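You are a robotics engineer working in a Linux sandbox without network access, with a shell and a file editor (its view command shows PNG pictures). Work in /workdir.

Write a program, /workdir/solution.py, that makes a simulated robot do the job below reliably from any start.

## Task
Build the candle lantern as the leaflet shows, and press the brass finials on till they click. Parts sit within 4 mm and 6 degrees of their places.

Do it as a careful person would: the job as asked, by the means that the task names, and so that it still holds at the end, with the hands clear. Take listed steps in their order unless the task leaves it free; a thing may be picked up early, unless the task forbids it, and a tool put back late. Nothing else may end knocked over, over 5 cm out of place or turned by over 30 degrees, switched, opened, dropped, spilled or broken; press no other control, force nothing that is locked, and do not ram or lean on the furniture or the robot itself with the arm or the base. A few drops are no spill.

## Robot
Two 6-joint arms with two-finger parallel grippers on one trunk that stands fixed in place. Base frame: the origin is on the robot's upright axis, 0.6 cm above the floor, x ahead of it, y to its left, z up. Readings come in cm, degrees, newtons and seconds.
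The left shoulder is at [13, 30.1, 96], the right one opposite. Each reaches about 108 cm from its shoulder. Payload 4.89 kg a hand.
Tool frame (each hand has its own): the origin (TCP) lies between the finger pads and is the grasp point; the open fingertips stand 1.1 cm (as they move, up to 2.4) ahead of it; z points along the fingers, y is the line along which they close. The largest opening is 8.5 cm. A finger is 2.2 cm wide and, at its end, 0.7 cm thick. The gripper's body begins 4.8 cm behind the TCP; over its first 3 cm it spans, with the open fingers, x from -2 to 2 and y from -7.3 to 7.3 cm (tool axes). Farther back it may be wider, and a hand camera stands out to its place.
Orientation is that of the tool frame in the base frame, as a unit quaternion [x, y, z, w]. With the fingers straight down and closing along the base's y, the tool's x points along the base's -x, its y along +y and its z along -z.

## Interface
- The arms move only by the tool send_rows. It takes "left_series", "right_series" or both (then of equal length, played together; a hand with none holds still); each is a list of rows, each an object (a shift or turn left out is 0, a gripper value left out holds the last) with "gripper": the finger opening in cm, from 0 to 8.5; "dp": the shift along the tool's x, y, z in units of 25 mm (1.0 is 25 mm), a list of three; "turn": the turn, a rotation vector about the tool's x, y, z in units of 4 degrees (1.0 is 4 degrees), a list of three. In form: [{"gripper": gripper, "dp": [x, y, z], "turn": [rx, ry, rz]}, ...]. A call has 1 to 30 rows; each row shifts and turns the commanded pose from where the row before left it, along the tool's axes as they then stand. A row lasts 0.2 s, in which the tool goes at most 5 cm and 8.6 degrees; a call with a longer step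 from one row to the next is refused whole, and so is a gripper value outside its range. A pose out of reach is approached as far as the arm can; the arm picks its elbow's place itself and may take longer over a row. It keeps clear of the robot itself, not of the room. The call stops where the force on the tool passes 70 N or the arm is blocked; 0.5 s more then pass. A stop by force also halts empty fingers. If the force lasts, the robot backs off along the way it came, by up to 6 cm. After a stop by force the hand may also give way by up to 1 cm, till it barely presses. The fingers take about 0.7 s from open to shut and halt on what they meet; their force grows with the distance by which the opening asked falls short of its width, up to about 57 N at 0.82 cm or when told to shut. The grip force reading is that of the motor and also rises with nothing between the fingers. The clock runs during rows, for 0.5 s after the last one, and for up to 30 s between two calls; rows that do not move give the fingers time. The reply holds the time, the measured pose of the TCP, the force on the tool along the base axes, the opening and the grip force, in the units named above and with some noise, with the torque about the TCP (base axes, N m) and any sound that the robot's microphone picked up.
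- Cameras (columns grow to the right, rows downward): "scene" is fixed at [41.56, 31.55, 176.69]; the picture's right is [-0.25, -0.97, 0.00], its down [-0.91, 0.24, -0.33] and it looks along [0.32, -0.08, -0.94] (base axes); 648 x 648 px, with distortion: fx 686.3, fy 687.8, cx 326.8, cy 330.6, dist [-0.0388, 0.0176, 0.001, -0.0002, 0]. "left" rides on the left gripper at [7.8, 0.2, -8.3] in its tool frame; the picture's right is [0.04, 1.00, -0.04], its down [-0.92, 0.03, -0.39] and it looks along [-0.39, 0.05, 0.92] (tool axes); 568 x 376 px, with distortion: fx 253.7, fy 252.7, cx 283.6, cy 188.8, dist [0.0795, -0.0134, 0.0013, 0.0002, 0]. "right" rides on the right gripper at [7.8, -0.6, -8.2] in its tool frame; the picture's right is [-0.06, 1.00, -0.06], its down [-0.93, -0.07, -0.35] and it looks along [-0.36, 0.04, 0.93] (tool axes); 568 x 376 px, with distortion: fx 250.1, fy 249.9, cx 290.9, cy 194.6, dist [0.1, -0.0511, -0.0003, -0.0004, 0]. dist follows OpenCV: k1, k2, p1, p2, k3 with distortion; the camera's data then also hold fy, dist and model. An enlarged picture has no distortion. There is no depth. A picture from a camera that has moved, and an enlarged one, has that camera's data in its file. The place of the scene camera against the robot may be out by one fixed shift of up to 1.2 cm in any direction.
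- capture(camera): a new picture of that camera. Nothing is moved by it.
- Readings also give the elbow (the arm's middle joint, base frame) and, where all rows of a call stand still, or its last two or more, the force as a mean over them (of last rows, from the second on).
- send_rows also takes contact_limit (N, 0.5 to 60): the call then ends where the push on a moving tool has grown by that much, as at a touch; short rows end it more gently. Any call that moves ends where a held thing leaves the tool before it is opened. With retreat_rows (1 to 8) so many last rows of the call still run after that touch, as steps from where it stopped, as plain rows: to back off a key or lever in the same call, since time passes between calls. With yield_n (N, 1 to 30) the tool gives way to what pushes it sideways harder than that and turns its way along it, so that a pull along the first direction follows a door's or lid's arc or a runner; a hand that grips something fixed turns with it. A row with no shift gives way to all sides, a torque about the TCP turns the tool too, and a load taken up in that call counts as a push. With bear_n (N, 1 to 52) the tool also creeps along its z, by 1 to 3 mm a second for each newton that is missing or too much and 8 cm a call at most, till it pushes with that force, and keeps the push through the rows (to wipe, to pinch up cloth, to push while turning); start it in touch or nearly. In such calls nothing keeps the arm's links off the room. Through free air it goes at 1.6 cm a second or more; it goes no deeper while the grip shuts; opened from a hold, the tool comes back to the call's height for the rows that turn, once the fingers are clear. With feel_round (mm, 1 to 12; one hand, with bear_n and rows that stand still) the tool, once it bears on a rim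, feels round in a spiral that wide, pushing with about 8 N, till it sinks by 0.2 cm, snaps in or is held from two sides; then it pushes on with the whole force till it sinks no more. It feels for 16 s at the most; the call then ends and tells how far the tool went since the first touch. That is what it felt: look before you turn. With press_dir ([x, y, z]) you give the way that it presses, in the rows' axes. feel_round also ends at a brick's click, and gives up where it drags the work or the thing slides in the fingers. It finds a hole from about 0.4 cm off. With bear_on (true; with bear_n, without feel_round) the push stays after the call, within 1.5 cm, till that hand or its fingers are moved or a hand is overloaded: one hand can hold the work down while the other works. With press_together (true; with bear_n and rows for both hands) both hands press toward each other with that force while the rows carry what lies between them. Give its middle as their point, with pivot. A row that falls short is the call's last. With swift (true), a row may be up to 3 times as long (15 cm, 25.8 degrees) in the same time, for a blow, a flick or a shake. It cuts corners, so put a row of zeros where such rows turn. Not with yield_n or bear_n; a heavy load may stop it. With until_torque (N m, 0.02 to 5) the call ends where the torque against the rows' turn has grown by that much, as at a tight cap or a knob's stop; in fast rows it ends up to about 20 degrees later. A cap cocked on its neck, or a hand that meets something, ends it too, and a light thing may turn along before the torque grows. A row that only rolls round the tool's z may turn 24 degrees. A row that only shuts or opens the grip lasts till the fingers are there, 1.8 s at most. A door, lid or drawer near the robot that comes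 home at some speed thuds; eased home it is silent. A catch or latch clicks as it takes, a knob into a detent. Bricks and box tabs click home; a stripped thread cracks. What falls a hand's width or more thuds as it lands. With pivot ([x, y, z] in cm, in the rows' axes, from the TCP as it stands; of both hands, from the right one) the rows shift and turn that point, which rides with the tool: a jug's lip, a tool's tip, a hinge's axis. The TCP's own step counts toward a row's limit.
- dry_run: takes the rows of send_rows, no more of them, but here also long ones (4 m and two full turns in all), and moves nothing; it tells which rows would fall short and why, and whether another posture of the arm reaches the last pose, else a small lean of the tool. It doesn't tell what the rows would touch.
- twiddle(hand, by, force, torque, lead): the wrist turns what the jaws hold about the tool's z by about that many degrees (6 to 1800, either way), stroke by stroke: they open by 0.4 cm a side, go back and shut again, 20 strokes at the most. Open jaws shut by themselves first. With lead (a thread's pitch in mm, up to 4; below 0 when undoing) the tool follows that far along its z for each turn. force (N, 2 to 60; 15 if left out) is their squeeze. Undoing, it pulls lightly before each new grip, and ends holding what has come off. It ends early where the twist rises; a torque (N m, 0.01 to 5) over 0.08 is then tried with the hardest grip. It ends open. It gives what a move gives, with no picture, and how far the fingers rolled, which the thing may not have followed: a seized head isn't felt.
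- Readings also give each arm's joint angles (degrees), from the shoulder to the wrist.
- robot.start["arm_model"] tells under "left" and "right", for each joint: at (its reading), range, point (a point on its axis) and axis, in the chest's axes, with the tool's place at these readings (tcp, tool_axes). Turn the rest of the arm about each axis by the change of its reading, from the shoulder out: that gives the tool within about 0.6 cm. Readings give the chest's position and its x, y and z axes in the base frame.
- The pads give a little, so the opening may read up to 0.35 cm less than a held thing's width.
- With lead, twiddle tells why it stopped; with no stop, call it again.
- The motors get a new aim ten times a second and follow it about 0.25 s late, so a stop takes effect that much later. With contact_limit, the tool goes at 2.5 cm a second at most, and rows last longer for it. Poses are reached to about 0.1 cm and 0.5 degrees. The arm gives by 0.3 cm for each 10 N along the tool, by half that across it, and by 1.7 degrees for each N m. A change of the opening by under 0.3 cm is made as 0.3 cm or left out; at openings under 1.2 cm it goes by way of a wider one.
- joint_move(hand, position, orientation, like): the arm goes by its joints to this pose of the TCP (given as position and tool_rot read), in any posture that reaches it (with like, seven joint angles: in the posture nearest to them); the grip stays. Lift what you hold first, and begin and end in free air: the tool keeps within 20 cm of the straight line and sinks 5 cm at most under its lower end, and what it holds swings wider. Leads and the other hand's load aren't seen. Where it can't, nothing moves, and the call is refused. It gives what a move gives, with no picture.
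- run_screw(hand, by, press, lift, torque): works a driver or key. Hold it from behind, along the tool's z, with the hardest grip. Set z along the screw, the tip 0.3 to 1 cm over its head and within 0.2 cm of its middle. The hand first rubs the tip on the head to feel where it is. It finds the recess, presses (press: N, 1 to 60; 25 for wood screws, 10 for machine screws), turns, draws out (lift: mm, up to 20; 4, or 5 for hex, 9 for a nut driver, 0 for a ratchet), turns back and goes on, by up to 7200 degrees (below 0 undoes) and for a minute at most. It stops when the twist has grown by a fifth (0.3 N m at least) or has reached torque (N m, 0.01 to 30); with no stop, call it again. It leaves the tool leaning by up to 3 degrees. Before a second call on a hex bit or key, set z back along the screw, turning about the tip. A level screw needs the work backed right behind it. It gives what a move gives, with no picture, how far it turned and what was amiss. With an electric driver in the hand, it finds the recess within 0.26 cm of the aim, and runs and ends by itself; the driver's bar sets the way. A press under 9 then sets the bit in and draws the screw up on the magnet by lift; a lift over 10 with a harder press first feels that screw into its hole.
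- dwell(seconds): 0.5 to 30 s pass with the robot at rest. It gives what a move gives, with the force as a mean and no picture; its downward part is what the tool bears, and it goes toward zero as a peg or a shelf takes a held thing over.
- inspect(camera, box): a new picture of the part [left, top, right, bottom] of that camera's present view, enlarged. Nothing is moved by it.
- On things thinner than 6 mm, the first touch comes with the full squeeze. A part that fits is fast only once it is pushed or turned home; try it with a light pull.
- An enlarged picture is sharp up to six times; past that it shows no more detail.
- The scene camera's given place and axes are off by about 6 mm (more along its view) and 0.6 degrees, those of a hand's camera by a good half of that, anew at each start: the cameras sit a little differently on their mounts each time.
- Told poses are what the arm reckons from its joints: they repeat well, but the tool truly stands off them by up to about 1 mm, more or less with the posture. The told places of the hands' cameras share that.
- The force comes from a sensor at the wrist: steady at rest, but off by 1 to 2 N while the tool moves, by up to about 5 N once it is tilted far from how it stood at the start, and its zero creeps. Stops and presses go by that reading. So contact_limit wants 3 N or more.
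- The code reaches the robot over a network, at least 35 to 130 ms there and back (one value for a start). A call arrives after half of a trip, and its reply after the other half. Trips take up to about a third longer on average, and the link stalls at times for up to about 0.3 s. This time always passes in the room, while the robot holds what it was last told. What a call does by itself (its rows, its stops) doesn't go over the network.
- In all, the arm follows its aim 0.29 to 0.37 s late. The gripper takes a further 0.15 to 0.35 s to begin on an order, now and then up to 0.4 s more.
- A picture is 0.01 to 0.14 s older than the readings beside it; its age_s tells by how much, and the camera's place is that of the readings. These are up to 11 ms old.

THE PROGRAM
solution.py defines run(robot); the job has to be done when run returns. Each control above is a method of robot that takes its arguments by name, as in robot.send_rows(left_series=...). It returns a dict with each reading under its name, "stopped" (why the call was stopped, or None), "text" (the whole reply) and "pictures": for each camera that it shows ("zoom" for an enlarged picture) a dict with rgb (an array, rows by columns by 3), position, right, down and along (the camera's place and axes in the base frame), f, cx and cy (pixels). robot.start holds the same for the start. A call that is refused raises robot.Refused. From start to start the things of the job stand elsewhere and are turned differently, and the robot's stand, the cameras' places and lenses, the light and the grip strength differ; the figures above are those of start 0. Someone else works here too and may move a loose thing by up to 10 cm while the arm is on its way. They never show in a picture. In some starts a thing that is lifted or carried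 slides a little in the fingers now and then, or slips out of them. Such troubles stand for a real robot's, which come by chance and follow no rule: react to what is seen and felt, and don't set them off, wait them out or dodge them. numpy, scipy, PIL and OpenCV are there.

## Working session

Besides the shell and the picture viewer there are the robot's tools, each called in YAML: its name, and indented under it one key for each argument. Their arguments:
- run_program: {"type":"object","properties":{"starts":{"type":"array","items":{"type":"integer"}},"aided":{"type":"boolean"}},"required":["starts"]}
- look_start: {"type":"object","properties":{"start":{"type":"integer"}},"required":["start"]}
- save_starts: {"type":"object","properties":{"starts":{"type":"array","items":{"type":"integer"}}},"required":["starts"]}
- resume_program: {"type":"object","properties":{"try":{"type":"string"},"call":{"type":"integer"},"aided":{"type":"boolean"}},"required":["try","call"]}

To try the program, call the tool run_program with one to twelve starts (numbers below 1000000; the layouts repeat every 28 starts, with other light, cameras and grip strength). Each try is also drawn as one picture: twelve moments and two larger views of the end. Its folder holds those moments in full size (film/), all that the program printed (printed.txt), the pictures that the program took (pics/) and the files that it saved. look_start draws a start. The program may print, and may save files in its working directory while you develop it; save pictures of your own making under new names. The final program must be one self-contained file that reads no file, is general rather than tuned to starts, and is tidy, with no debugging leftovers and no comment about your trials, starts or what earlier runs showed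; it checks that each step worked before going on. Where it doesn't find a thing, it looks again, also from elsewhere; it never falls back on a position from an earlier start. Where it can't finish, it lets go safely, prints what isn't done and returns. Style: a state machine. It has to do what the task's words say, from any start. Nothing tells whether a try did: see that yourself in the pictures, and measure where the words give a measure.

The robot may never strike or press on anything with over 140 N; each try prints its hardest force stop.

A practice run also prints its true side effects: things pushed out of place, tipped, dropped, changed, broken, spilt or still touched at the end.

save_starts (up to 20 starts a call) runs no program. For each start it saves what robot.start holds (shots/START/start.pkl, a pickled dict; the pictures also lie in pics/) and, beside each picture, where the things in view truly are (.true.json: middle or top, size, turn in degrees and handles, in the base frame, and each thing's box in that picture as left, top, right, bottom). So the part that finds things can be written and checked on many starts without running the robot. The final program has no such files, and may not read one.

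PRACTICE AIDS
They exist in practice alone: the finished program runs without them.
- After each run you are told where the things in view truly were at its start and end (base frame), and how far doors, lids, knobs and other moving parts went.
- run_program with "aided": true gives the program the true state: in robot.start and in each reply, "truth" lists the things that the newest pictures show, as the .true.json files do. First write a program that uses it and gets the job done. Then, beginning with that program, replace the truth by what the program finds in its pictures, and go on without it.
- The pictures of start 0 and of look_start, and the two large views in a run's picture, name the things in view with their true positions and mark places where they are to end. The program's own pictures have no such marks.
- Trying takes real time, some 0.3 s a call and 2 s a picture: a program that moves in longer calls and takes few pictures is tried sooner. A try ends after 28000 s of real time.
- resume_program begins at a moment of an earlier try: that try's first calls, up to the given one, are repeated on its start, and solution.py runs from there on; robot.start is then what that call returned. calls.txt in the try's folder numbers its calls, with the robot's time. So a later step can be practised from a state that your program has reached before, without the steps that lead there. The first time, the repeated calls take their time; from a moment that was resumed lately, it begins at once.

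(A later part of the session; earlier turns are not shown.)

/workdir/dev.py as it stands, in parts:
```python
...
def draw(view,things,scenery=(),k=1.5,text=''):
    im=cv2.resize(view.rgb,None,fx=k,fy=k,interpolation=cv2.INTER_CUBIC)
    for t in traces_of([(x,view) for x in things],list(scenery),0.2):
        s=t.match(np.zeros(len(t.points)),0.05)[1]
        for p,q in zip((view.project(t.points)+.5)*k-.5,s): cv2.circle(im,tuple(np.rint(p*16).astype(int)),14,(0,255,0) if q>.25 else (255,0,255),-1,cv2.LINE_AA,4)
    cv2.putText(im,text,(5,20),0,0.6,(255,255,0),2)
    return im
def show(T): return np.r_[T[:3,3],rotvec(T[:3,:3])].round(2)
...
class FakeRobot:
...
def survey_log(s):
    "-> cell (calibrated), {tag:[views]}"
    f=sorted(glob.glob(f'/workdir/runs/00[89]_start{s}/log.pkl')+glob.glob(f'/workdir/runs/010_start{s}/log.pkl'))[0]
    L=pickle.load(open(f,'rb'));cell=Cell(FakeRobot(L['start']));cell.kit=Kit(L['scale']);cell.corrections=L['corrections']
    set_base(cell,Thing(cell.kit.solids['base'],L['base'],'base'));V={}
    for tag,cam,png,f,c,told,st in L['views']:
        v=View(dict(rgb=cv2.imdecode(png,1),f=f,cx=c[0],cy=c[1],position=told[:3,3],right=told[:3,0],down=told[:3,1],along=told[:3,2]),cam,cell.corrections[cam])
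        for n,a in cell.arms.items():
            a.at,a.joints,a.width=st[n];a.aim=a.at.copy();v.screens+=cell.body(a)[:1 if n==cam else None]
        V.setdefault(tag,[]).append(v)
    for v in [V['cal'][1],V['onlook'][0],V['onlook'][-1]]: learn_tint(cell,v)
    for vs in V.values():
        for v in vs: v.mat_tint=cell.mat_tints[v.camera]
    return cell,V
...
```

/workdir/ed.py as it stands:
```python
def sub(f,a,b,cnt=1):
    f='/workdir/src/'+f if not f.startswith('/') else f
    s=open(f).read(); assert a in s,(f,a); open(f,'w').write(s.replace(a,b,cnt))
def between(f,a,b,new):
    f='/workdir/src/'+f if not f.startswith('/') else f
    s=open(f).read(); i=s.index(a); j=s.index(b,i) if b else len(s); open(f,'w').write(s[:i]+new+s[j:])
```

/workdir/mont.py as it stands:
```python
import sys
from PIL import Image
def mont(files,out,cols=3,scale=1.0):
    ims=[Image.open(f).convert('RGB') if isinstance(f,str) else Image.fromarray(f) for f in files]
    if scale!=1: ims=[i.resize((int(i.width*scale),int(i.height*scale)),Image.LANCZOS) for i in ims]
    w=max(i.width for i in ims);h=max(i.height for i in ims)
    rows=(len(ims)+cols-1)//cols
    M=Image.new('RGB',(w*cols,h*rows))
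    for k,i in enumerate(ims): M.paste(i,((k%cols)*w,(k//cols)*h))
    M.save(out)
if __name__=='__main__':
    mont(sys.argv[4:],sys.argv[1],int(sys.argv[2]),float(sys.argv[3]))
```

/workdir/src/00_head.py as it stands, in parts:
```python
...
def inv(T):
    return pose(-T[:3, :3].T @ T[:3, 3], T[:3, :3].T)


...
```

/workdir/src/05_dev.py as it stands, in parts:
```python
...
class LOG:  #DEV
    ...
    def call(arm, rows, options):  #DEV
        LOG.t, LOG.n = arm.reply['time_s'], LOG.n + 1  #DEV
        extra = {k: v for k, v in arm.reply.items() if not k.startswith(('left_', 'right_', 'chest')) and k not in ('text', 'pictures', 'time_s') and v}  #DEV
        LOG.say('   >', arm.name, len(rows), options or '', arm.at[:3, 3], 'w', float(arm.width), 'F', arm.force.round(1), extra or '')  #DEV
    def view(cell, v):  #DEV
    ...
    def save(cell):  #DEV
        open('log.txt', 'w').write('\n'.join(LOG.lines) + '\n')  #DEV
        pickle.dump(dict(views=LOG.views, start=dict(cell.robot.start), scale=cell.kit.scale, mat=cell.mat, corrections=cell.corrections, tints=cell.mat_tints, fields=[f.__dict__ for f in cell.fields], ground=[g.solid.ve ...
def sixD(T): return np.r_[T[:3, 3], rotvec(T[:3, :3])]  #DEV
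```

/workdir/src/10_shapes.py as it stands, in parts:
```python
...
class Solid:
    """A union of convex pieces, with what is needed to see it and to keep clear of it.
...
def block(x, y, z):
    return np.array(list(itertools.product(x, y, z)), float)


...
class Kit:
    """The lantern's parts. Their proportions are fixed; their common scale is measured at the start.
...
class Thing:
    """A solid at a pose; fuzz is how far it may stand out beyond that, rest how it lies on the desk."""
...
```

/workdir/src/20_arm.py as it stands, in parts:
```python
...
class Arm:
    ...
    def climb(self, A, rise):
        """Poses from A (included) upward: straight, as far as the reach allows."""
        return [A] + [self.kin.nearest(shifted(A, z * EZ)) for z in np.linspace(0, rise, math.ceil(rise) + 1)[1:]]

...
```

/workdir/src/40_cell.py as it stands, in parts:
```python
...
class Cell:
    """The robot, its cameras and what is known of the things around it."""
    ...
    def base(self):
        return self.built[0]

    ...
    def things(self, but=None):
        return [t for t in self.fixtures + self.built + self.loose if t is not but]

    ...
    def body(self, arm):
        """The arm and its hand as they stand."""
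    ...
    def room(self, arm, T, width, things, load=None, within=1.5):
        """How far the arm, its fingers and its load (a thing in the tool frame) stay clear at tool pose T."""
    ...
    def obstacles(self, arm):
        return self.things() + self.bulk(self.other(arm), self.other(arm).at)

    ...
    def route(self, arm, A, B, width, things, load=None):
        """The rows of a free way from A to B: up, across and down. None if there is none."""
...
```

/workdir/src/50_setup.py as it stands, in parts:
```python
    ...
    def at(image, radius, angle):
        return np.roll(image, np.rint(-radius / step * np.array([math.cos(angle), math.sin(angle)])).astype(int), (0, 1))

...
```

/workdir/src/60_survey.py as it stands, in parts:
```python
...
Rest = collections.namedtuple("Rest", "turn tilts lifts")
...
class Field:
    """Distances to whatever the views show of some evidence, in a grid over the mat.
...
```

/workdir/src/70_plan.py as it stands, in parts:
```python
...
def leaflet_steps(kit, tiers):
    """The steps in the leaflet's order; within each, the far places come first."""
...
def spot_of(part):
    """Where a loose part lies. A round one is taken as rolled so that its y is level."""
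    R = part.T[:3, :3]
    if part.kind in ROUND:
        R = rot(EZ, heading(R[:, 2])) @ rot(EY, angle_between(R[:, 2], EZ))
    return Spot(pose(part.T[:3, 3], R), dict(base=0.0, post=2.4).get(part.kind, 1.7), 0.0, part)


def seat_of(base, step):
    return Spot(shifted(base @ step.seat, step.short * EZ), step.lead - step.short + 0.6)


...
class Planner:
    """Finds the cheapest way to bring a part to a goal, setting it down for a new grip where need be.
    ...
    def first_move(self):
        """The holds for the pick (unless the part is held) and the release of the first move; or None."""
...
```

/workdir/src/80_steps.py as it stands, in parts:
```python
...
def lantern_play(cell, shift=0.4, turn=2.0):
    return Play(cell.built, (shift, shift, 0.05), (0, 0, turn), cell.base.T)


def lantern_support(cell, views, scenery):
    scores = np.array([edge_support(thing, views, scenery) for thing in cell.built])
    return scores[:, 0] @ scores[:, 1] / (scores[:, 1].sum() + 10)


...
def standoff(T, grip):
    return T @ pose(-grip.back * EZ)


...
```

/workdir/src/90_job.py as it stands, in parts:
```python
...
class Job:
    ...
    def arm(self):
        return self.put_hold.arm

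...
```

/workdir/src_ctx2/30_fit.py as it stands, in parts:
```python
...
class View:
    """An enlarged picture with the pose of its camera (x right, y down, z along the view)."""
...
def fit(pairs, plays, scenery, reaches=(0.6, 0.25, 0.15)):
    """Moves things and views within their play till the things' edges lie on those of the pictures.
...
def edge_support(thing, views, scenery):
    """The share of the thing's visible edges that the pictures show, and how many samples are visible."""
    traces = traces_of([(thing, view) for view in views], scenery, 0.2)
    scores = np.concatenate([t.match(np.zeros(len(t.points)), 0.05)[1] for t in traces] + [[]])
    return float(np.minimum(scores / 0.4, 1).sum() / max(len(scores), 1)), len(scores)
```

```bash
cd /workdir && sed -n '1,400p' runs/011_start0/log.txt | awk '$1>=28 && $1<=78 || $1>=120 && $1<=150' | sed 's/the force on the tool changed by as much as was asked; the commanded pose now lies on the row.s line/TOUCH/' | cut -c1-330
```

```text
28 40    > right 14  [76.75, -6.46, 101.87] w 8.53 F [0.4, 0.0, -0.4] {"right joints allow a turn about the tool's z of": [260.0, -80.0]}
30 44    > right 14  [57.01, -7.51, 109.04] w 8.53 F [-1.0, -1.4, -0.8] {"right joints allow a turn about the tool's z of": [190.0, -150.0]}
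33 44 stock 0 [('top', [-10.7, -13.8, 4.5], (0.85, 1600, 0.88)), ('candle', [5.5, 14.2, 3.8], (0.96, 458, 0.57)), ('post', [3.8, 22.7, 6.6], (0.87, 877, 0.53)), ('post', [-2.3, 22.7, 6.6], (0.82, 877, 0.54)), ('post', [3.8, 28.4, 6.6], (0.83, 771, 0.53)), ('post', [-2.4, 28.4, 6.6], (0.81, 653, 0.57)), ('rack', [0.7, 25.6, 1.1],
34 44 wick scene [158.57, 169.17, 200.41, 227.26]
34 44 PREPARE cpu 28
34 44 PLAN cpu 33
34 44 move left post [0.27, 1.1] [0.0, 1.8] [-7.0, 53.0, 52.0, 106.0, 90.0, -11.0] [5.0, 59.0, 42.0, 100.0, 90.0, 2.0] [0.0, 0.0, 7.99, 0.0, 180.0, 0.0]
34 44 PICK cpu 33
35 78    > left 17  [89.08, 39.24, 92.66] w 3.36 F [0.0, 0.0, 0.0] {"left joints allow a turn about the tool's z of": [160.0, -180.0]}
36 78 sight post 0.96 174 [-0.0, 0.02, -0.04, 0.16, -0.03, 0.37]
37 79    > left 1  [89.06, 39.02, 92.51] w 3.36 F [0.0, 0.6, 0.0] {"left joints allow a turn about the tool's z of": [160.0, -180.0]}
38 82    > left 13 {'contact_limit': 6.0} [89.06, 39.02, 86.66] w 3.36 F [-0.3, -0.6, -0.1] {"left joints allow a turn about the tool's z of": [160.0, -180.0]}
39 84    > left 1  [89.06, 39.02, 86.66] w 2.29 F [-0.2, -0.4, 0.0] {"left joints allow a turn about the tool's z of": [160.0, -180.0]}
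40 86    > left 4  [89.06, 39.02, 89.04] w 2.29 F [-0.2, -0.1, -0.4] {"left joints allow a turn about the tool's z of": [160.0, -180.0]}
40 86 CARRY cpu 33
41 90    > left 15  [89.27, 21.16, 90.98] w 2.29 F [-0.1, -0.1, -0.4] {"left joints allow a turn about the tool's z of": [170.0, -170.0]}
44 90 load post [0.93, 179.0] [0.87, 223.0] [0.0, 0.0] pads [0.75, 101.0] [0.84, 125.0] [0.0, 0.0] lantern 0.96 moved [-0.03, -0.1, 0.07, -0.26, 0.52, 0.07] [-0.05, 0.06, -0.11] [0.0, 0.05, -0.09] [-0.04, -0.05, -0.1]
44 90 PUT cpu 34
45 92    > left 2  [89.25, 21.33, 89.08] w 2.29 F [0.0, -0.3, -0.5] {"left joints allow a turn about the tool's z of": [170.0, -170.0]}
46 93    > left 6 {'contact_limit': 6.0} [89.24, 21.27, 88.31] w 2.29 F [-0.3, -0.4, -0.5] {'stopped': "stopped in row 5 (left hand): TOUCH, as far along as the tool got", "left joints allow a turn about the tool's z of": [170.0, -170.0], 'stopped in row 5 (left hand)': "the force on the tool changed by as much as was asked; the
46 93 put [-0.01, -0.02, 1.51] [1.51, 0.36]
47 94    > left 1  [89.26, 21.26, 89.09] w 2.29 F [-0.3, 0.1, -0.6] {"left joints allow a turn about the tool's z of": [170.0, -170.0]}
47 94 SETBACK the post did not go in
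47 94 RECOVER cpu 34
47 94 CARRY cpu 34
48 96    > left 4  [89.23, 21.27, 91.09] w 2.29 F [-0.0, 0.1, -0.5] {"left joints allow a turn about the tool's z of": [170.0, -170.0]}
51 96 load post [0.93, 179.0] [0.87, 223.0] [0.0, 0.0] pads [0.71, 96.0] [0.86, 126.0] [0.0, 0.0] lantern 0.96 moved [-0.02, 0.03, 0.02, 0.03, 0.11, 0.51] [-0.07, 0.05, -0.11] [0.0, 0.04, -0.06] [0.0, 0.01, -0.03]
51 96 PUT cpu 34
52 98    > left 2  [89.21, 21.28, 89.06] w 2.29 F [-0.3, 0.3, 0.1] {"left joints allow a turn about the tool's z of": [170.0, -170.0]}
53 100    > left 6 {'contact_limit': 6.0} [89.24, 21.27, 86.85] w 2.29 F [-0.4, 0.5, 3.2] {"left joints allow a turn about the tool's z of": [170.0, -170.0]}
53 100 put [0.03, -0.01, 0.05] [0.06, 0.11]
54 101    > left 1  [89.24, 21.29, 86.75] w 4.07 F [-0.4, 0.1, 1.0] {"left joints allow a turn about the tool's z of": [170.0, -170.0]}
55 103    > left 6  [89.11, 21.34, 92.55] w 4.07 F [-0.3, 0.5, -0.1] {"left joints allow a turn about the tool's z of": [170.0, -170.0]}
55 103 CHECK cpu 34
57 103 seated post [0.94, 176.0] [0.88, 279.0] [-0.0, -0.01, 0.05, -0.05, 0.05, 0.55]
57 103 PLAN cpu 34
57 103 move left post [10.11, 1.8] [10.0, 1.8] [-12.0, 49.0, 64.0, 123.0, 87.0, -15.0] [12.0, 57.0, 49.0, 116.0, 92.0, 9.0] [-0.19, 0.0, 7.98, 0.0, 170.0, 0.0]
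57 103 PICK cpu 34
58 107    > left 13  [88.13, 44.87, 92.32] w 4.07 F [-0.3, 0.3, 0.5] {"left joints allow a turn about the tool's z of": [160.0, -190.0]}
59 107 sight post 0.97 163 [-0.0, -0.02, -0.06, -0.01, 0.1, 0.18]
60 108    > left 1  [88.12, 44.87, 92.31] w 4.07 F [-0.4, 0.3, 0.1] {"left joints allow a turn about the tool's z of": [160.0, -190.0]}
61 112    > left 13 {'contact_limit': 6.0} [89.2, 44.78, 86.59] w 4.07 F [-0.9, 0.4, 0.3] {"left joints allow a turn about the tool's z of": [160.0, -190.0]}
62 113    > left 1  [89.2, 44.79, 86.6] w 2.29 F [-0.7, 0.1, 0.4] {"left joints allow a turn about the tool's z of": [160.0, -190.0]}
63 115    > left 4  [89.19, 44.79, 88.98] w 2.29 F [-0.4, -0.2, -0.3] {"left joints allow a turn about the tool's z of": [160.0, -190.0]}
63 115 CARRY cpu 35
64 120    > left 21  [88.61, 11.5, 90.92] w 2.29 F [-0.5, 0.0, -0.3] {"left joints allow a turn about the tool's z of": [180.0, -160.0]}
67 120 load post [0.92, 177.0] [0.9, 212.0] [0.0, 0.0] pads [0.77, 88.0] [0.83, 112.0] [0.0, 0.0] lantern 0.92 moved [-0.03, -0.01, 0.01, 0.23, 0.94, -0.08] [-0.05, 0.12, -0.19] [-0.02, 0.03, -0.05] [-0.02, -0.04, 0.09]
67 120 PUT cpu 35
68 122    > left 2  [88.61, 11.49, 89.06] w 2.29 F [-0.5, 0.0, -0.4] {"left joints allow a turn about the tool's z of": [180.0, -160.0]}
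69 124    > left 6 {'contact_limit': 6.0} [88.59, 11.48, 86.78] w 2.29 F [-0.4, 0.2, 1.6] {"left joints allow a turn about the tool's z of": [180.0, -160.0]}
69 124 put [-0.01, 0.02, 0.03] [0.03, 0.2]
70 126    > left 1  [88.61, 11.48, 86.68] w 4.07 F [-0.6, 0.2, 0.6] {"left joints allow a turn about the tool's z of": [180.0, -160.0]}
71 128    > left 6  [87.5, 11.55, 92.42] w 4.07 F [-0.1, 0.1, -0.2] {"left joints allow a turn about the tool's z of": [180.0, -160.0]}
71 128 CHECK cpu 35
73 128 seated post [0.91, 172.0] [0.82, 283.0] [0.01, 0.02, 0.0, 0.01, -0.01, 0.04]
73 128 PLAN cpu 35
73 128 move left post [0.17, 1.1] [0.0, 1.8] [-12.0, 45.0, 68.0, 113.0, 90.0, -14.0] [13.0, 47.0, 64.0, 111.0, 90.0, 10.0] [0.0, 0.0, 7.99, 0.0, 180.0, 0.0]
73 128 PICK cpu 36
74 132    > left 15  [83.27, 45.03, 92.73] w 3.36 F [-0.2, 0.1, 0.2] {"left joints allow a turn about the tool's z of": [160.0, -180.0]}
75 132 sight post 0.97 168 [-0.03, 0.02, -0.03, 0.04, 0.08, -0.27]
76 134    > left 1  [83.16, 45.15, 92.45] w 3.36 F [-0.4, -0.1, 0.1] {"left joints allow a turn about the tool's z of": [160.0, -190.0]}
77 137    > left 13 {'contact_limit': 6.0} [83.21, 45.13, 86.59] w 3.36 F [-0.3, 0.6, 0.1] {"left joints allow a turn about the tool's z of": [160.0, -190.0]}
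78 139    > left 1  [83.21, 45.13, 86.59] w 2.29 F [-0.4, 0.5, 0.1] {"left joints allow a turn about the tool's z of": [160.0, -190.0]}
120 203    > right 3  [61.57, -11.89, 109.05] w 8.53 F [-1.0, -1.8, -0.8] {"right joints allow a turn about the tool's z of": [210.0, -140.0]}
121 209    > left 23  [61.01, 35.29, 81.72] w 6.51 F [-0.5, -1.9, -1.6] {"left joints allow a turn about the tool's z of": [200.0, -140.0]}
122 209 sight candle 0.97 48 [0.01, 0.02, 0.14, -3.28, 0.11, -0.0]
122 209 PREPARE cpu 40
122 209 PLAN cpu 40
122 209 move left candle [70.6, 1.8] [20.0, 1.8] [-0.0, 60.0, 124.0, 254.0, 110.0, 23.0] [14.0, 58.0, 48.0, 101.0, 110.0, -78.0] [0.38, 0.0, 6.42, -0.0, -160.0, -0.0]
122 209 PICK cpu 41
123 213    > left 13  [60.52, 35.47, 80.73] w 6.51 F [-0.4, -2.2, -1.7] {"left joints allow a turn about the tool's z of": [200.0, -150.0]}
124 213 sight candle 0.97 48 [-0.02, 0.21, -0.0, 1.71, -0.18, 0.0]
125 214    > left 1  [60.6, 35.32, 80.78] w 6.51 F [-0.5, -2.2, -1.9] {"left joints allow a turn about the tool's z of": [200.0, -150.0]}
126 217    > left 11 {'contact_limit': 6.0} [64.52, 37.05, 79.27] w 6.51 F [-0.6, -2.8, -2.3] {"left joints allow a turn about the tool's z of": [200.0, -150.0]}
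127 219    > left 1  [64.49, 37.0, 79.26] w 4.72 F [-0.4, -2.7, -2.0] {"left joints allow a turn about the tool's z of": [200.0, -150.0]}
128 220    > left 3  [64.48, 37.01, 80.98] w 4.72 F [-0.2, -3.0, -3.7] {"left joints allow a turn about the tool's z of": [200.0, -150.0]}
128 220 CARRY cpu 41
129 228    > left 30  [84.03, 16.21, 99.56] w 4.68 F [0.0, -1.0, -2.1] {"left joints allow a turn about the tool's z of": [90.0, -250.0]}
130 230    > left 6  [84.07, 16.24, 88.62] w 4.68 F [0.7, -1.2, -2.1] {"left joints allow a turn about the tool's z of": [90.0, -250.0]}
133 230 load candle [0.62, 94.0] [0.52, 47.0] [0.0, 0.0] pads [0.83, 122.0] [0.72, 111.0] [0.0, 0.0] lantern 0.92 moved [0.28, 0.06, -0.39, -1.38, -0.45, -0.27] [-0.08, 0.11, -0.13] [-0.02, 0.02, -0.01] [0.01, -0.01, 0.05]
133 230 load candle [0.81, 94.0] [0.41, 48.0] [0.0, 0.0] pads [0.81, 134.0] [0.73, 115.0] [0.0, 0.0] lantern 0.92 moved [0.21, 0.04, -0.09, -0.05, 1.5, 0.06] [-0.08, 0.11, -0.14] [-0.02, 0.02, -0.01] [0.01, -0.01, 0.05]
133 230 PUT cpu 42
134 232    > left 2  [84.1, 16.2, 86.46] w 4.68 F [-0.4, -0.9, -2.4] {"left joints allow a turn about the tool's z of": [90.0, -250.0]}
135 234    > left 4 {'contact_limit': 6.0} [84.1, 16.21, 85.49] w 4.68 F [0.1, -0.8, 0.4] {'stopped': "stopped in row 4 (left hand): TOUCH, as far along as the tool got", "left joints allow a turn about the tool's z of": [90.0, -250.0], 'stopped in row 4 (left hand)': "the force on the tool changed by as much as was asked; the c
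135 234 put [0.0, 0.02, 0.4] [0.41, 0.26]
136 235    > left 1  [84.09, 16.22, 86.42] w 4.68 F [0.0, -1.1, -2.0] {"left joints allow a turn about the tool's z of": [90.0, -250.0]}
136 235 SETBACK the candle did not go in
136 235 RECOVER cpu 42
136 235 CARRY cpu 42
137 238    > left 7  [84.17, 16.22, 88.44] w 4.68 F [0.4, -0.8, -1.7] {"left joints allow a turn about the tool's z of": [90.0, -250.0]}
140 238 load candle [0.49, 89.0] [0.46, 50.0] [0.0, 0.0] pads [0.75, 147.0] [0.77, 115.0] [0.0, 0.0] lantern 0.91 moved [-0.36, -0.06, 0.17, -4.15, -2.3, -0.54] [-0.06, 0.13, -0.19] [-0.0, 0.03, -0.05] [-0.03, -0.01, 0.03]
140 238 load candle [0.96, 94.0] [0.8, 50.0] [0.0, 0.0] pads [0.77, 144.0] [0.77, 118.0] [0.0, 0.0] lantern 0.92 moved [-0.13, -0.07, 0.29, -0.12, -0.35, -0.12] [-0.06, 0.12, -0.19] [-0.0, 0.04, -0.05] [-0.03, -0.01, 0.02]
140 238 PUT cpu 44
141 240    > left 2  [84.07, 16.18, 86.82] w 4.68 F [0.3, -0.9, -1.9] {"left joints allow a turn about the tool's z of": [90.0, -250.0]}
142 242    > left 4 {'contact_limit': 6.0} [84.09, 16.22, 85.47] w 4.68 F [0.0, -0.3, 0.9] {"left joints allow a turn about the tool's z of": [90.0, -250.0]}
142 242 put [-0.04, 0.02, 0.03] [0.06, 0.0]
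143 243    > left 1  [84.06, 16.19, 85.35] w 6.49 F [0.2, -0.8, -0.0] {"left joints allow a turn about the tool's z of": [90.0, -250.0]}
144 245    > left 5  [83.99, 14.75, 89.67] w 6.49 F [0.2, -1.1, -1.1] {"left joints allow a turn about the tool's z of": [90.0, -250.0]}
144 245 CHECK cpu 44
146 245 seated candle [0.98, 48.0] [0.85, 46.0] [-0.06, -0.1, 0.09, -0.88, -0.06, -0.0]
146 245 PLAN cpu 44
146 245 move left teal [8.63, 1.1] [9.0, 1.1] [27.0, 58.0, 53.0, 113.0, 82.0, -65.0] [5.0, 60.0, 43.0, 103.0, 81.0, -88.0] [-0.24, 0.0, 2.91, 0.0, 171.0, 0.0]
146 245 PICK cpu 46
147 249    > right 4  [49.88, -13.72, 112.78] w 8.53 F [-0.8, -2.5, -1.7] {"right joints allow a turn about the tool's z of": [200.0, -150.0]}
147 249 SETBACK the left hand has no free way
147 249 RECOVER cpu 47
147 249 SURVEY cpu 47
148 254    > left 16  [80.1, 50.85, 101.53] w 8.48 F [-0.3, -0.5, 0.2] {"left joints allow a turn about the tool's z of": [70.0, -280.0]}
150 256    > left 5  [75.87, 37.5, 101.46] w 8.48 F [-0.2, 0.3, 0.1] {"left joints allow a turn about the tool's z of": [70.0, -280.0]}
```

View /workdir/runs/011_start0/film.png

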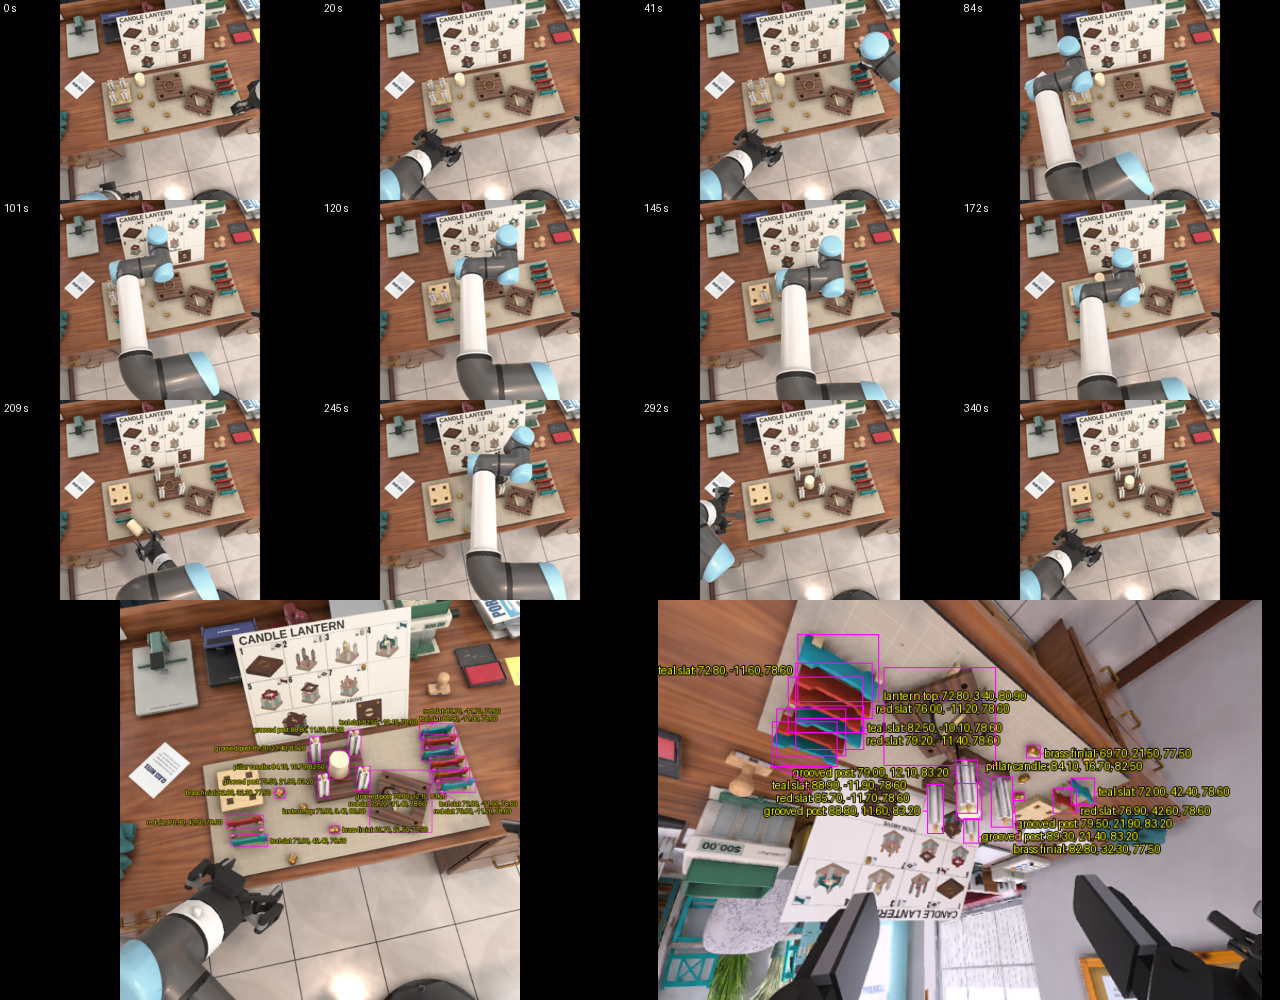

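```bash
cd /workdir && python3 - <<'EOF'
exec(open('ed.py').read())
sub('05_dev.py',"not k.startswith(('left_', 'right_', 'chest'))","not k.startswith(('left', 'right', 'chest', 'stopped '))")
sub('05_dev.py',"extra or '')","str(extra or '').replace('the force on the tool changed by as much as was asked', 'TOUCH')[:110])")
EOF
cat >> dev.py <<'EOF'
class Run:
    def __init__(s,name):
        s.dir=sorted(glob.glob(f'/workdir/runs/{name}' if isinstance(name,str) else f'/workdir/runs/*_start{name}'))[-1]
        s.L=pickle.load(open(s.dir+'/log.pkl','rb'));s.V={v[0]:v for v in s.L['views']};s.kit=Kit(s.L['scale'])
    def cell(s,n):
        L=s.L;cell=Cell(FakeRobot(L['start']));cell.kit=s.kit;cell.mat=L['mat'];cell.corrections=dict(L['corrections']);cell.mat_tints=L['tints']
        cell.ground=[Thing(Solid([(g,'')],spacing=20),cell.mat) for g in L['ground']]
        for d in L['fields']:
            f=Field.__new__(Field);f.__dict__=d;cell.fields.append(f)
        v=s.V[max(k for k in s.V if k<=n)]
        sol=dict(s.kit.solids,leaflet=Solid([(block((-21,21),(0,29.7),(-.2,0)),"")],spacing=.8))
        cell.fixtures,cell.built,cell.loose=[[Thing(sol[k],T.copy(),k,rest=r and Rest(*r)) for k,T,r in g] for g in v[9]]
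        for nm,a in cell.arms.items(): a.at,a.joints,a.width=v[8][nm];a.aim=a.at.copy()
        return cell
    def view(s,n):
        _,cam,png,f,c,told,T,tint,*_=s.V[n];cell=s.cell(n)
        v=View(dict(rgb=cv2.imdecode(png,1),f=f,cx=c[0],cy=c[1],position=told[:3,3],right=told[:3,0],down=told[:3,1],along=told[:3,2]),cam,inv(told)@T,s.L['tints'].get(cam))
        for nm,a in cell.arms.items(): v.screens+=cell.body(a)[:1 if nm==cam else None]
        return v
    def replay(s,n):
        "cell at view n whose look() hands out the logged views from n on"
        cell=s.cell(n);it=iter(sorted(k for k in s.V if k>=n));cell.seen=[]
        def look(cam,*a):
            v=next(v for v in map(s.view,it) if v.camera==cam);cell.seen.append(v);return v
        cell.look=look;return cell
    def pics(s,ns,cols=3,k=1.0,over=True,out='/workdir/tmp/a.png'):
        ims=[]
        for n in ns:
            c=s.cell(n);v=s.view(n);im=draw(v,c.things() if over else [],c.things(),k*(1 if v.camera!='scene' else 376/648),f'{n} {v.camera}')
            ims.append(im)
        grid(ims,cols,out)
def grid(ims,cols,out='/workdir/tmp/a.png'):
    h,w=max(i.shape[0] for i in ims),max(i.shape[1] for i in ims)
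    ims=[np.pad(i,((0,h-i.shape[0]),(0,w-i.shape[1]),(0,0))) for i in ims];ims+=[ims[0]*0]*(-len(ims)%cols)
    Image.fromarray(np.vstack([np.hstack(ims[i:i+cols]) for i in range(0,len(ims),cols)])).save(out)
EOF
cat > tmp/t.py <<'EOF'
from dev import *
R=Run(0);print([(k,v[1][0]) for k,v in R.V.items() if k>140])
R.pics([34,36,42,43,124,131,132,145,146])
cell=R.cell(146);arm=cell.arms['left'];cell.built.append(Thing(cell.kit.solids['candle'],cell.base.T,'candle'))
print([round(cell.room(arm,T,1.7,cell.things()),2) for T in arm.climb(arm.at,12)])
EOF
./py tmp/t.py
```

```text
[(145, 'l'), (146, 'r'), (149, 'l'), (151, 'l'), (153, 'l'), (155, 'l'), (158, 'r'), (160, 's'), (161, 's'), (162, 's'), (165, 'l'), (167, 'l'), (169, 'l'), (172, 'r'), (174, 'r'), (176, 's'), (177, 's'), (178, 's'), (180, 'l'), (183, 'l'), (185, 'l'), (188, 'l'), (191, 'r'), (193, 's'), (194, 's'), (195, 's')]
[0.85, 1.5, 1.5, 1.5, 1.5, 1.5, 1.5, 1.5, 1.5, 1.5, 1.5, 1.5, 1.5]
```

View /workdir/tmp/a.png

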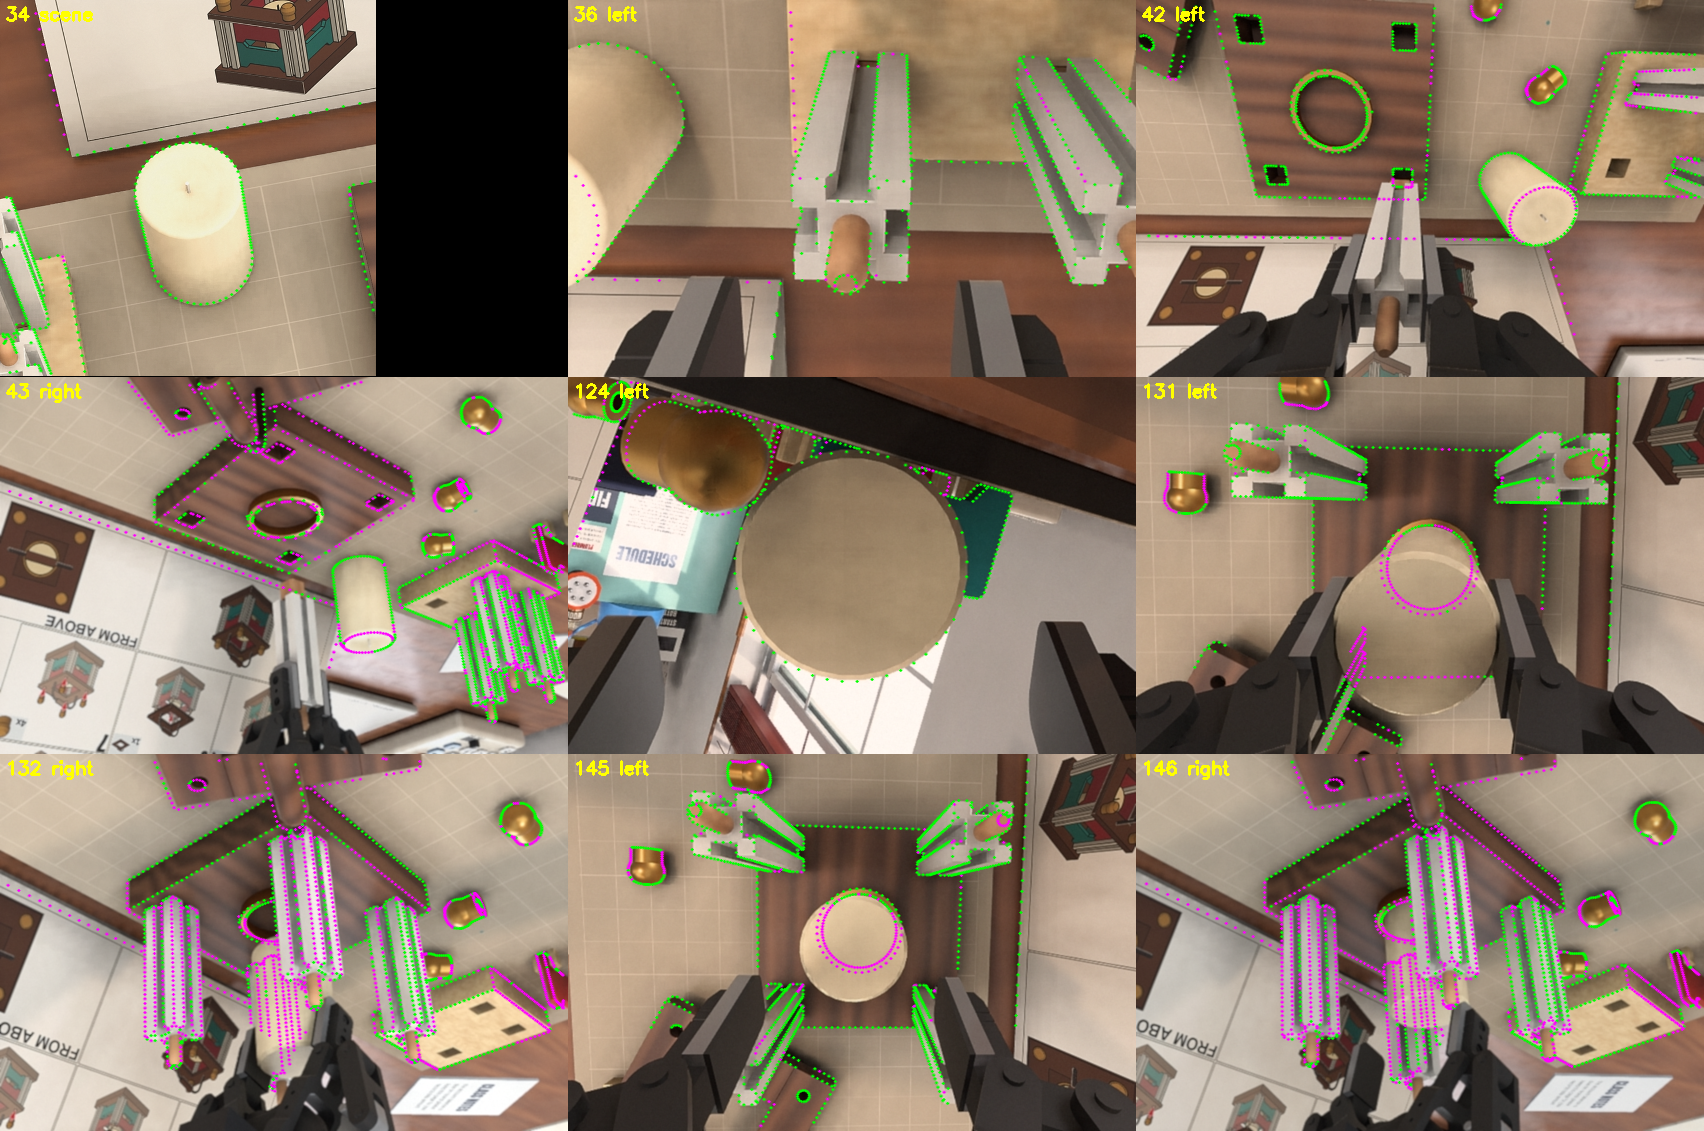

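```bash
cd /workdir && cat > tmp/t.py <<'EOF'
from dev import *
R=Run(0)
cell=R.cell(149);arm=cell.arms['left'];A=R.cell(146).arms['left'].at
steps=leaflet_steps(cell.kit,('teal','red'))
mv=Planner(cell,'teal',[spot_of(p) for p in cell.loose if p.kind=='teal'],[seat_of(cell.base.T,steps[5])]).first_move()
h=mv[0];B=standoff(h.T,h.grip);print(show(B),h.arm.name,show(cell.arms['right'].at))
for X in (A,B): print([round(cell.room(arm,T,1.7,cell.obstacles(arm),within=3),2) for T in arm.climb(X,12)])
print(cell.route(arm,A,B,1.7,cell.obstacles(arm)) is not None)
cell=R.cell(165);views=[R.view(n) for n in (165,167,169,172,174,176,177,178)]
b=cell.base.T
print([round(lantern_support(cell,[v],cell.things()),2) for v in views])
fit(list(itertools.product(cell.built, views)), [lantern_play(cell)], cell.things(), (0.6, 0.25))
print([round(lantern_support(cell,[v],cell.things()),2) for v in views],show(inv(b)@cell.base.T))
for n in (13,14,15,16,17,18,19,20,21,22,31,43,44,160): 
    if n in R.V: print(n,R.V[n][1],show(inv(R.V[n][5])@R.V[n][6]))
EOF
./py tmp/t.py | sed 's/np.float64//g'
```

```text
[ 72.92 -10.99  84.68 126.39 119.89 -10.11] left [ 49.88 -13.72 112.78 -46.73 131.23  18.21]
[0.89, 1.67, 2.32, 2.5, 2.5, 2.5, 2.5, 2.5, 2.5, 2.5, 2.5, 2.5, 2.5]
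[1.6, 1.33, 0.59, -0.15, -0.9, -1.64, -2.38, -1.77, -1.12, -0.48, 0.17, 0.82, 1.47]
False
[(0.54), (0.8), (0.81), (0.69), (0.78), (0.87), (0.84), (0.81)]
[(0.47), (0.53), (0.64), (0.49), (0.57), (0.5), (0.51), (0.5)] [-0.08 -0.06  0.07  0.    0.   -0.54]
13 scene [0. 0. 0. 0. 0. 0.]
14 right [0. 0. 0. 0. 0. 0.]
15 right [-0.12 -0.07 -0.38  0.01 -0.04 -0.08]
16 scene [-0.76 -0.33 -1.57  0.57  0.1   0.17]
17 left [ 0.32  0.08  0.61  0.02 -0.25  0.2 ]
18 right [-0.14 -0.04 -0.4   0.2   0.01 -0.14]
20 left [ 0.32  0.08  0.61  0.02 -0.25  0.2 ]
22 left [ 0.32  0.08  0.61  0.02 -0.25  0.2 ]
31 scene [-0.76 -0.33 -1.57  0.57  0.1   0.17]
43 right [-0.07 -0.23 -0.43  0.07 -0.   -0.16]
44 scene [-0.8  -0.31 -1.43  0.6   0.15  0.18]
160 scene [-0.8  -0.31 -1.43  0.6   0.15  0.18]
```

```bash
cd /workdir && cat > tmp/t.py <<'EOF'
from dev import *
R=Run(0)
cell=R.cell(165);views=[R.view(n) for n in (165,167,169,172,174,176,177,178)]
b=cell.base.T
print([(t.kind,show(inv(cell.base.T)@t.T).tolist()) for t in cell.built])
print(np.round([edge_support(t,views,cell.things()) for t in cell.built],2).tolist())
for r in (0.6,.25,.25):
    fit(list(itertools.product(cell.built, views)), [lantern_play(cell)], cell.things(), (r,))
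    print(np.round([edge_support(t,views,cell.things()) for t in cell.built],2).tolist(),show(inv(b)@cell.base.T))
print([(t.kind,show(inv(cell.base.T)@t.T).tolist()) for t in cell.built],[np.linalg.det(t.T) for t in cell.built])
EOF
./py tmp/t.py | sed 's/np.float64//g'
```

```text
[('base', [0.0, 0.0, 0.0, 0.0, 0.0, 0.0]), ('post', [5.13, 4.95, 0.0, 0.0, 0.0, 0.0]), ('post', [5.12, -4.94, 0.0, 0.0, 0.0, 0.0]), ('post', [-5.13, -4.95, 0.0, 0.0, 0.0, 0.0]), ('post', [-5.12, 4.94, 0.0, 0.0, 0.0, 0.0]), ('candle', [0.0, 0.0, 0.0, 0.0, 0.0, 0.0])]
[[0.74, 1379.0], [0.74, 1370.0], [0.8, 1576.0], [0.86, 1656.0], [0.79, 1477.0], [0.95, 340.0]]
[[0.55, 1420.0], [0.6, 1389.0], [0.63, 1571.0], [0.49, 1681.0], [0.61, 1440.0], [0.83, 358.0]] [-0.02 -0.01  0.06  0.    0.   -0.15]
[[0.35, 1704.0], [0.32, 1525.0], [0.33, 1669.0], [0.31, 1720.0], [0.34, 1498.0], [0.51, 482.0]] [-0.08 -0.06  0.09  0.    0.   -0.42]
[[0.14, 579.0], [0.53, 6.0], [0.0, 0.0], [0.0, 0.0], [0.0, 0.0], [0.23, 477.0]] [-0.14 -0.02  0.21  0.    0.   -0.4 ]
[('base', [0.0, 0.0, 0.0, 0.0, 0.0, 0.0]), ('post', [1237.68, 47.43, 0.0, 0.0, 0.0, 0.0]), ('post', [1159.27, 31.0, 0.0, 0.0, 0.0, 0.0]), ('post', [-1237.68, -47.43, 0.0, 0.0, 0.0, 0.0]), ('post', [-1159.27, -31.0, 0.0, 0.0, 0.0, 0.0]), ('candle', [0.0, 0.0, 0.0, 0.0, 0.0, 0.0])] [(11.814169125040932), (11.814169125040932), (11.814169125040932), (11.814169125040932), (11.814169125040932), (11.814169125040932)]
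```

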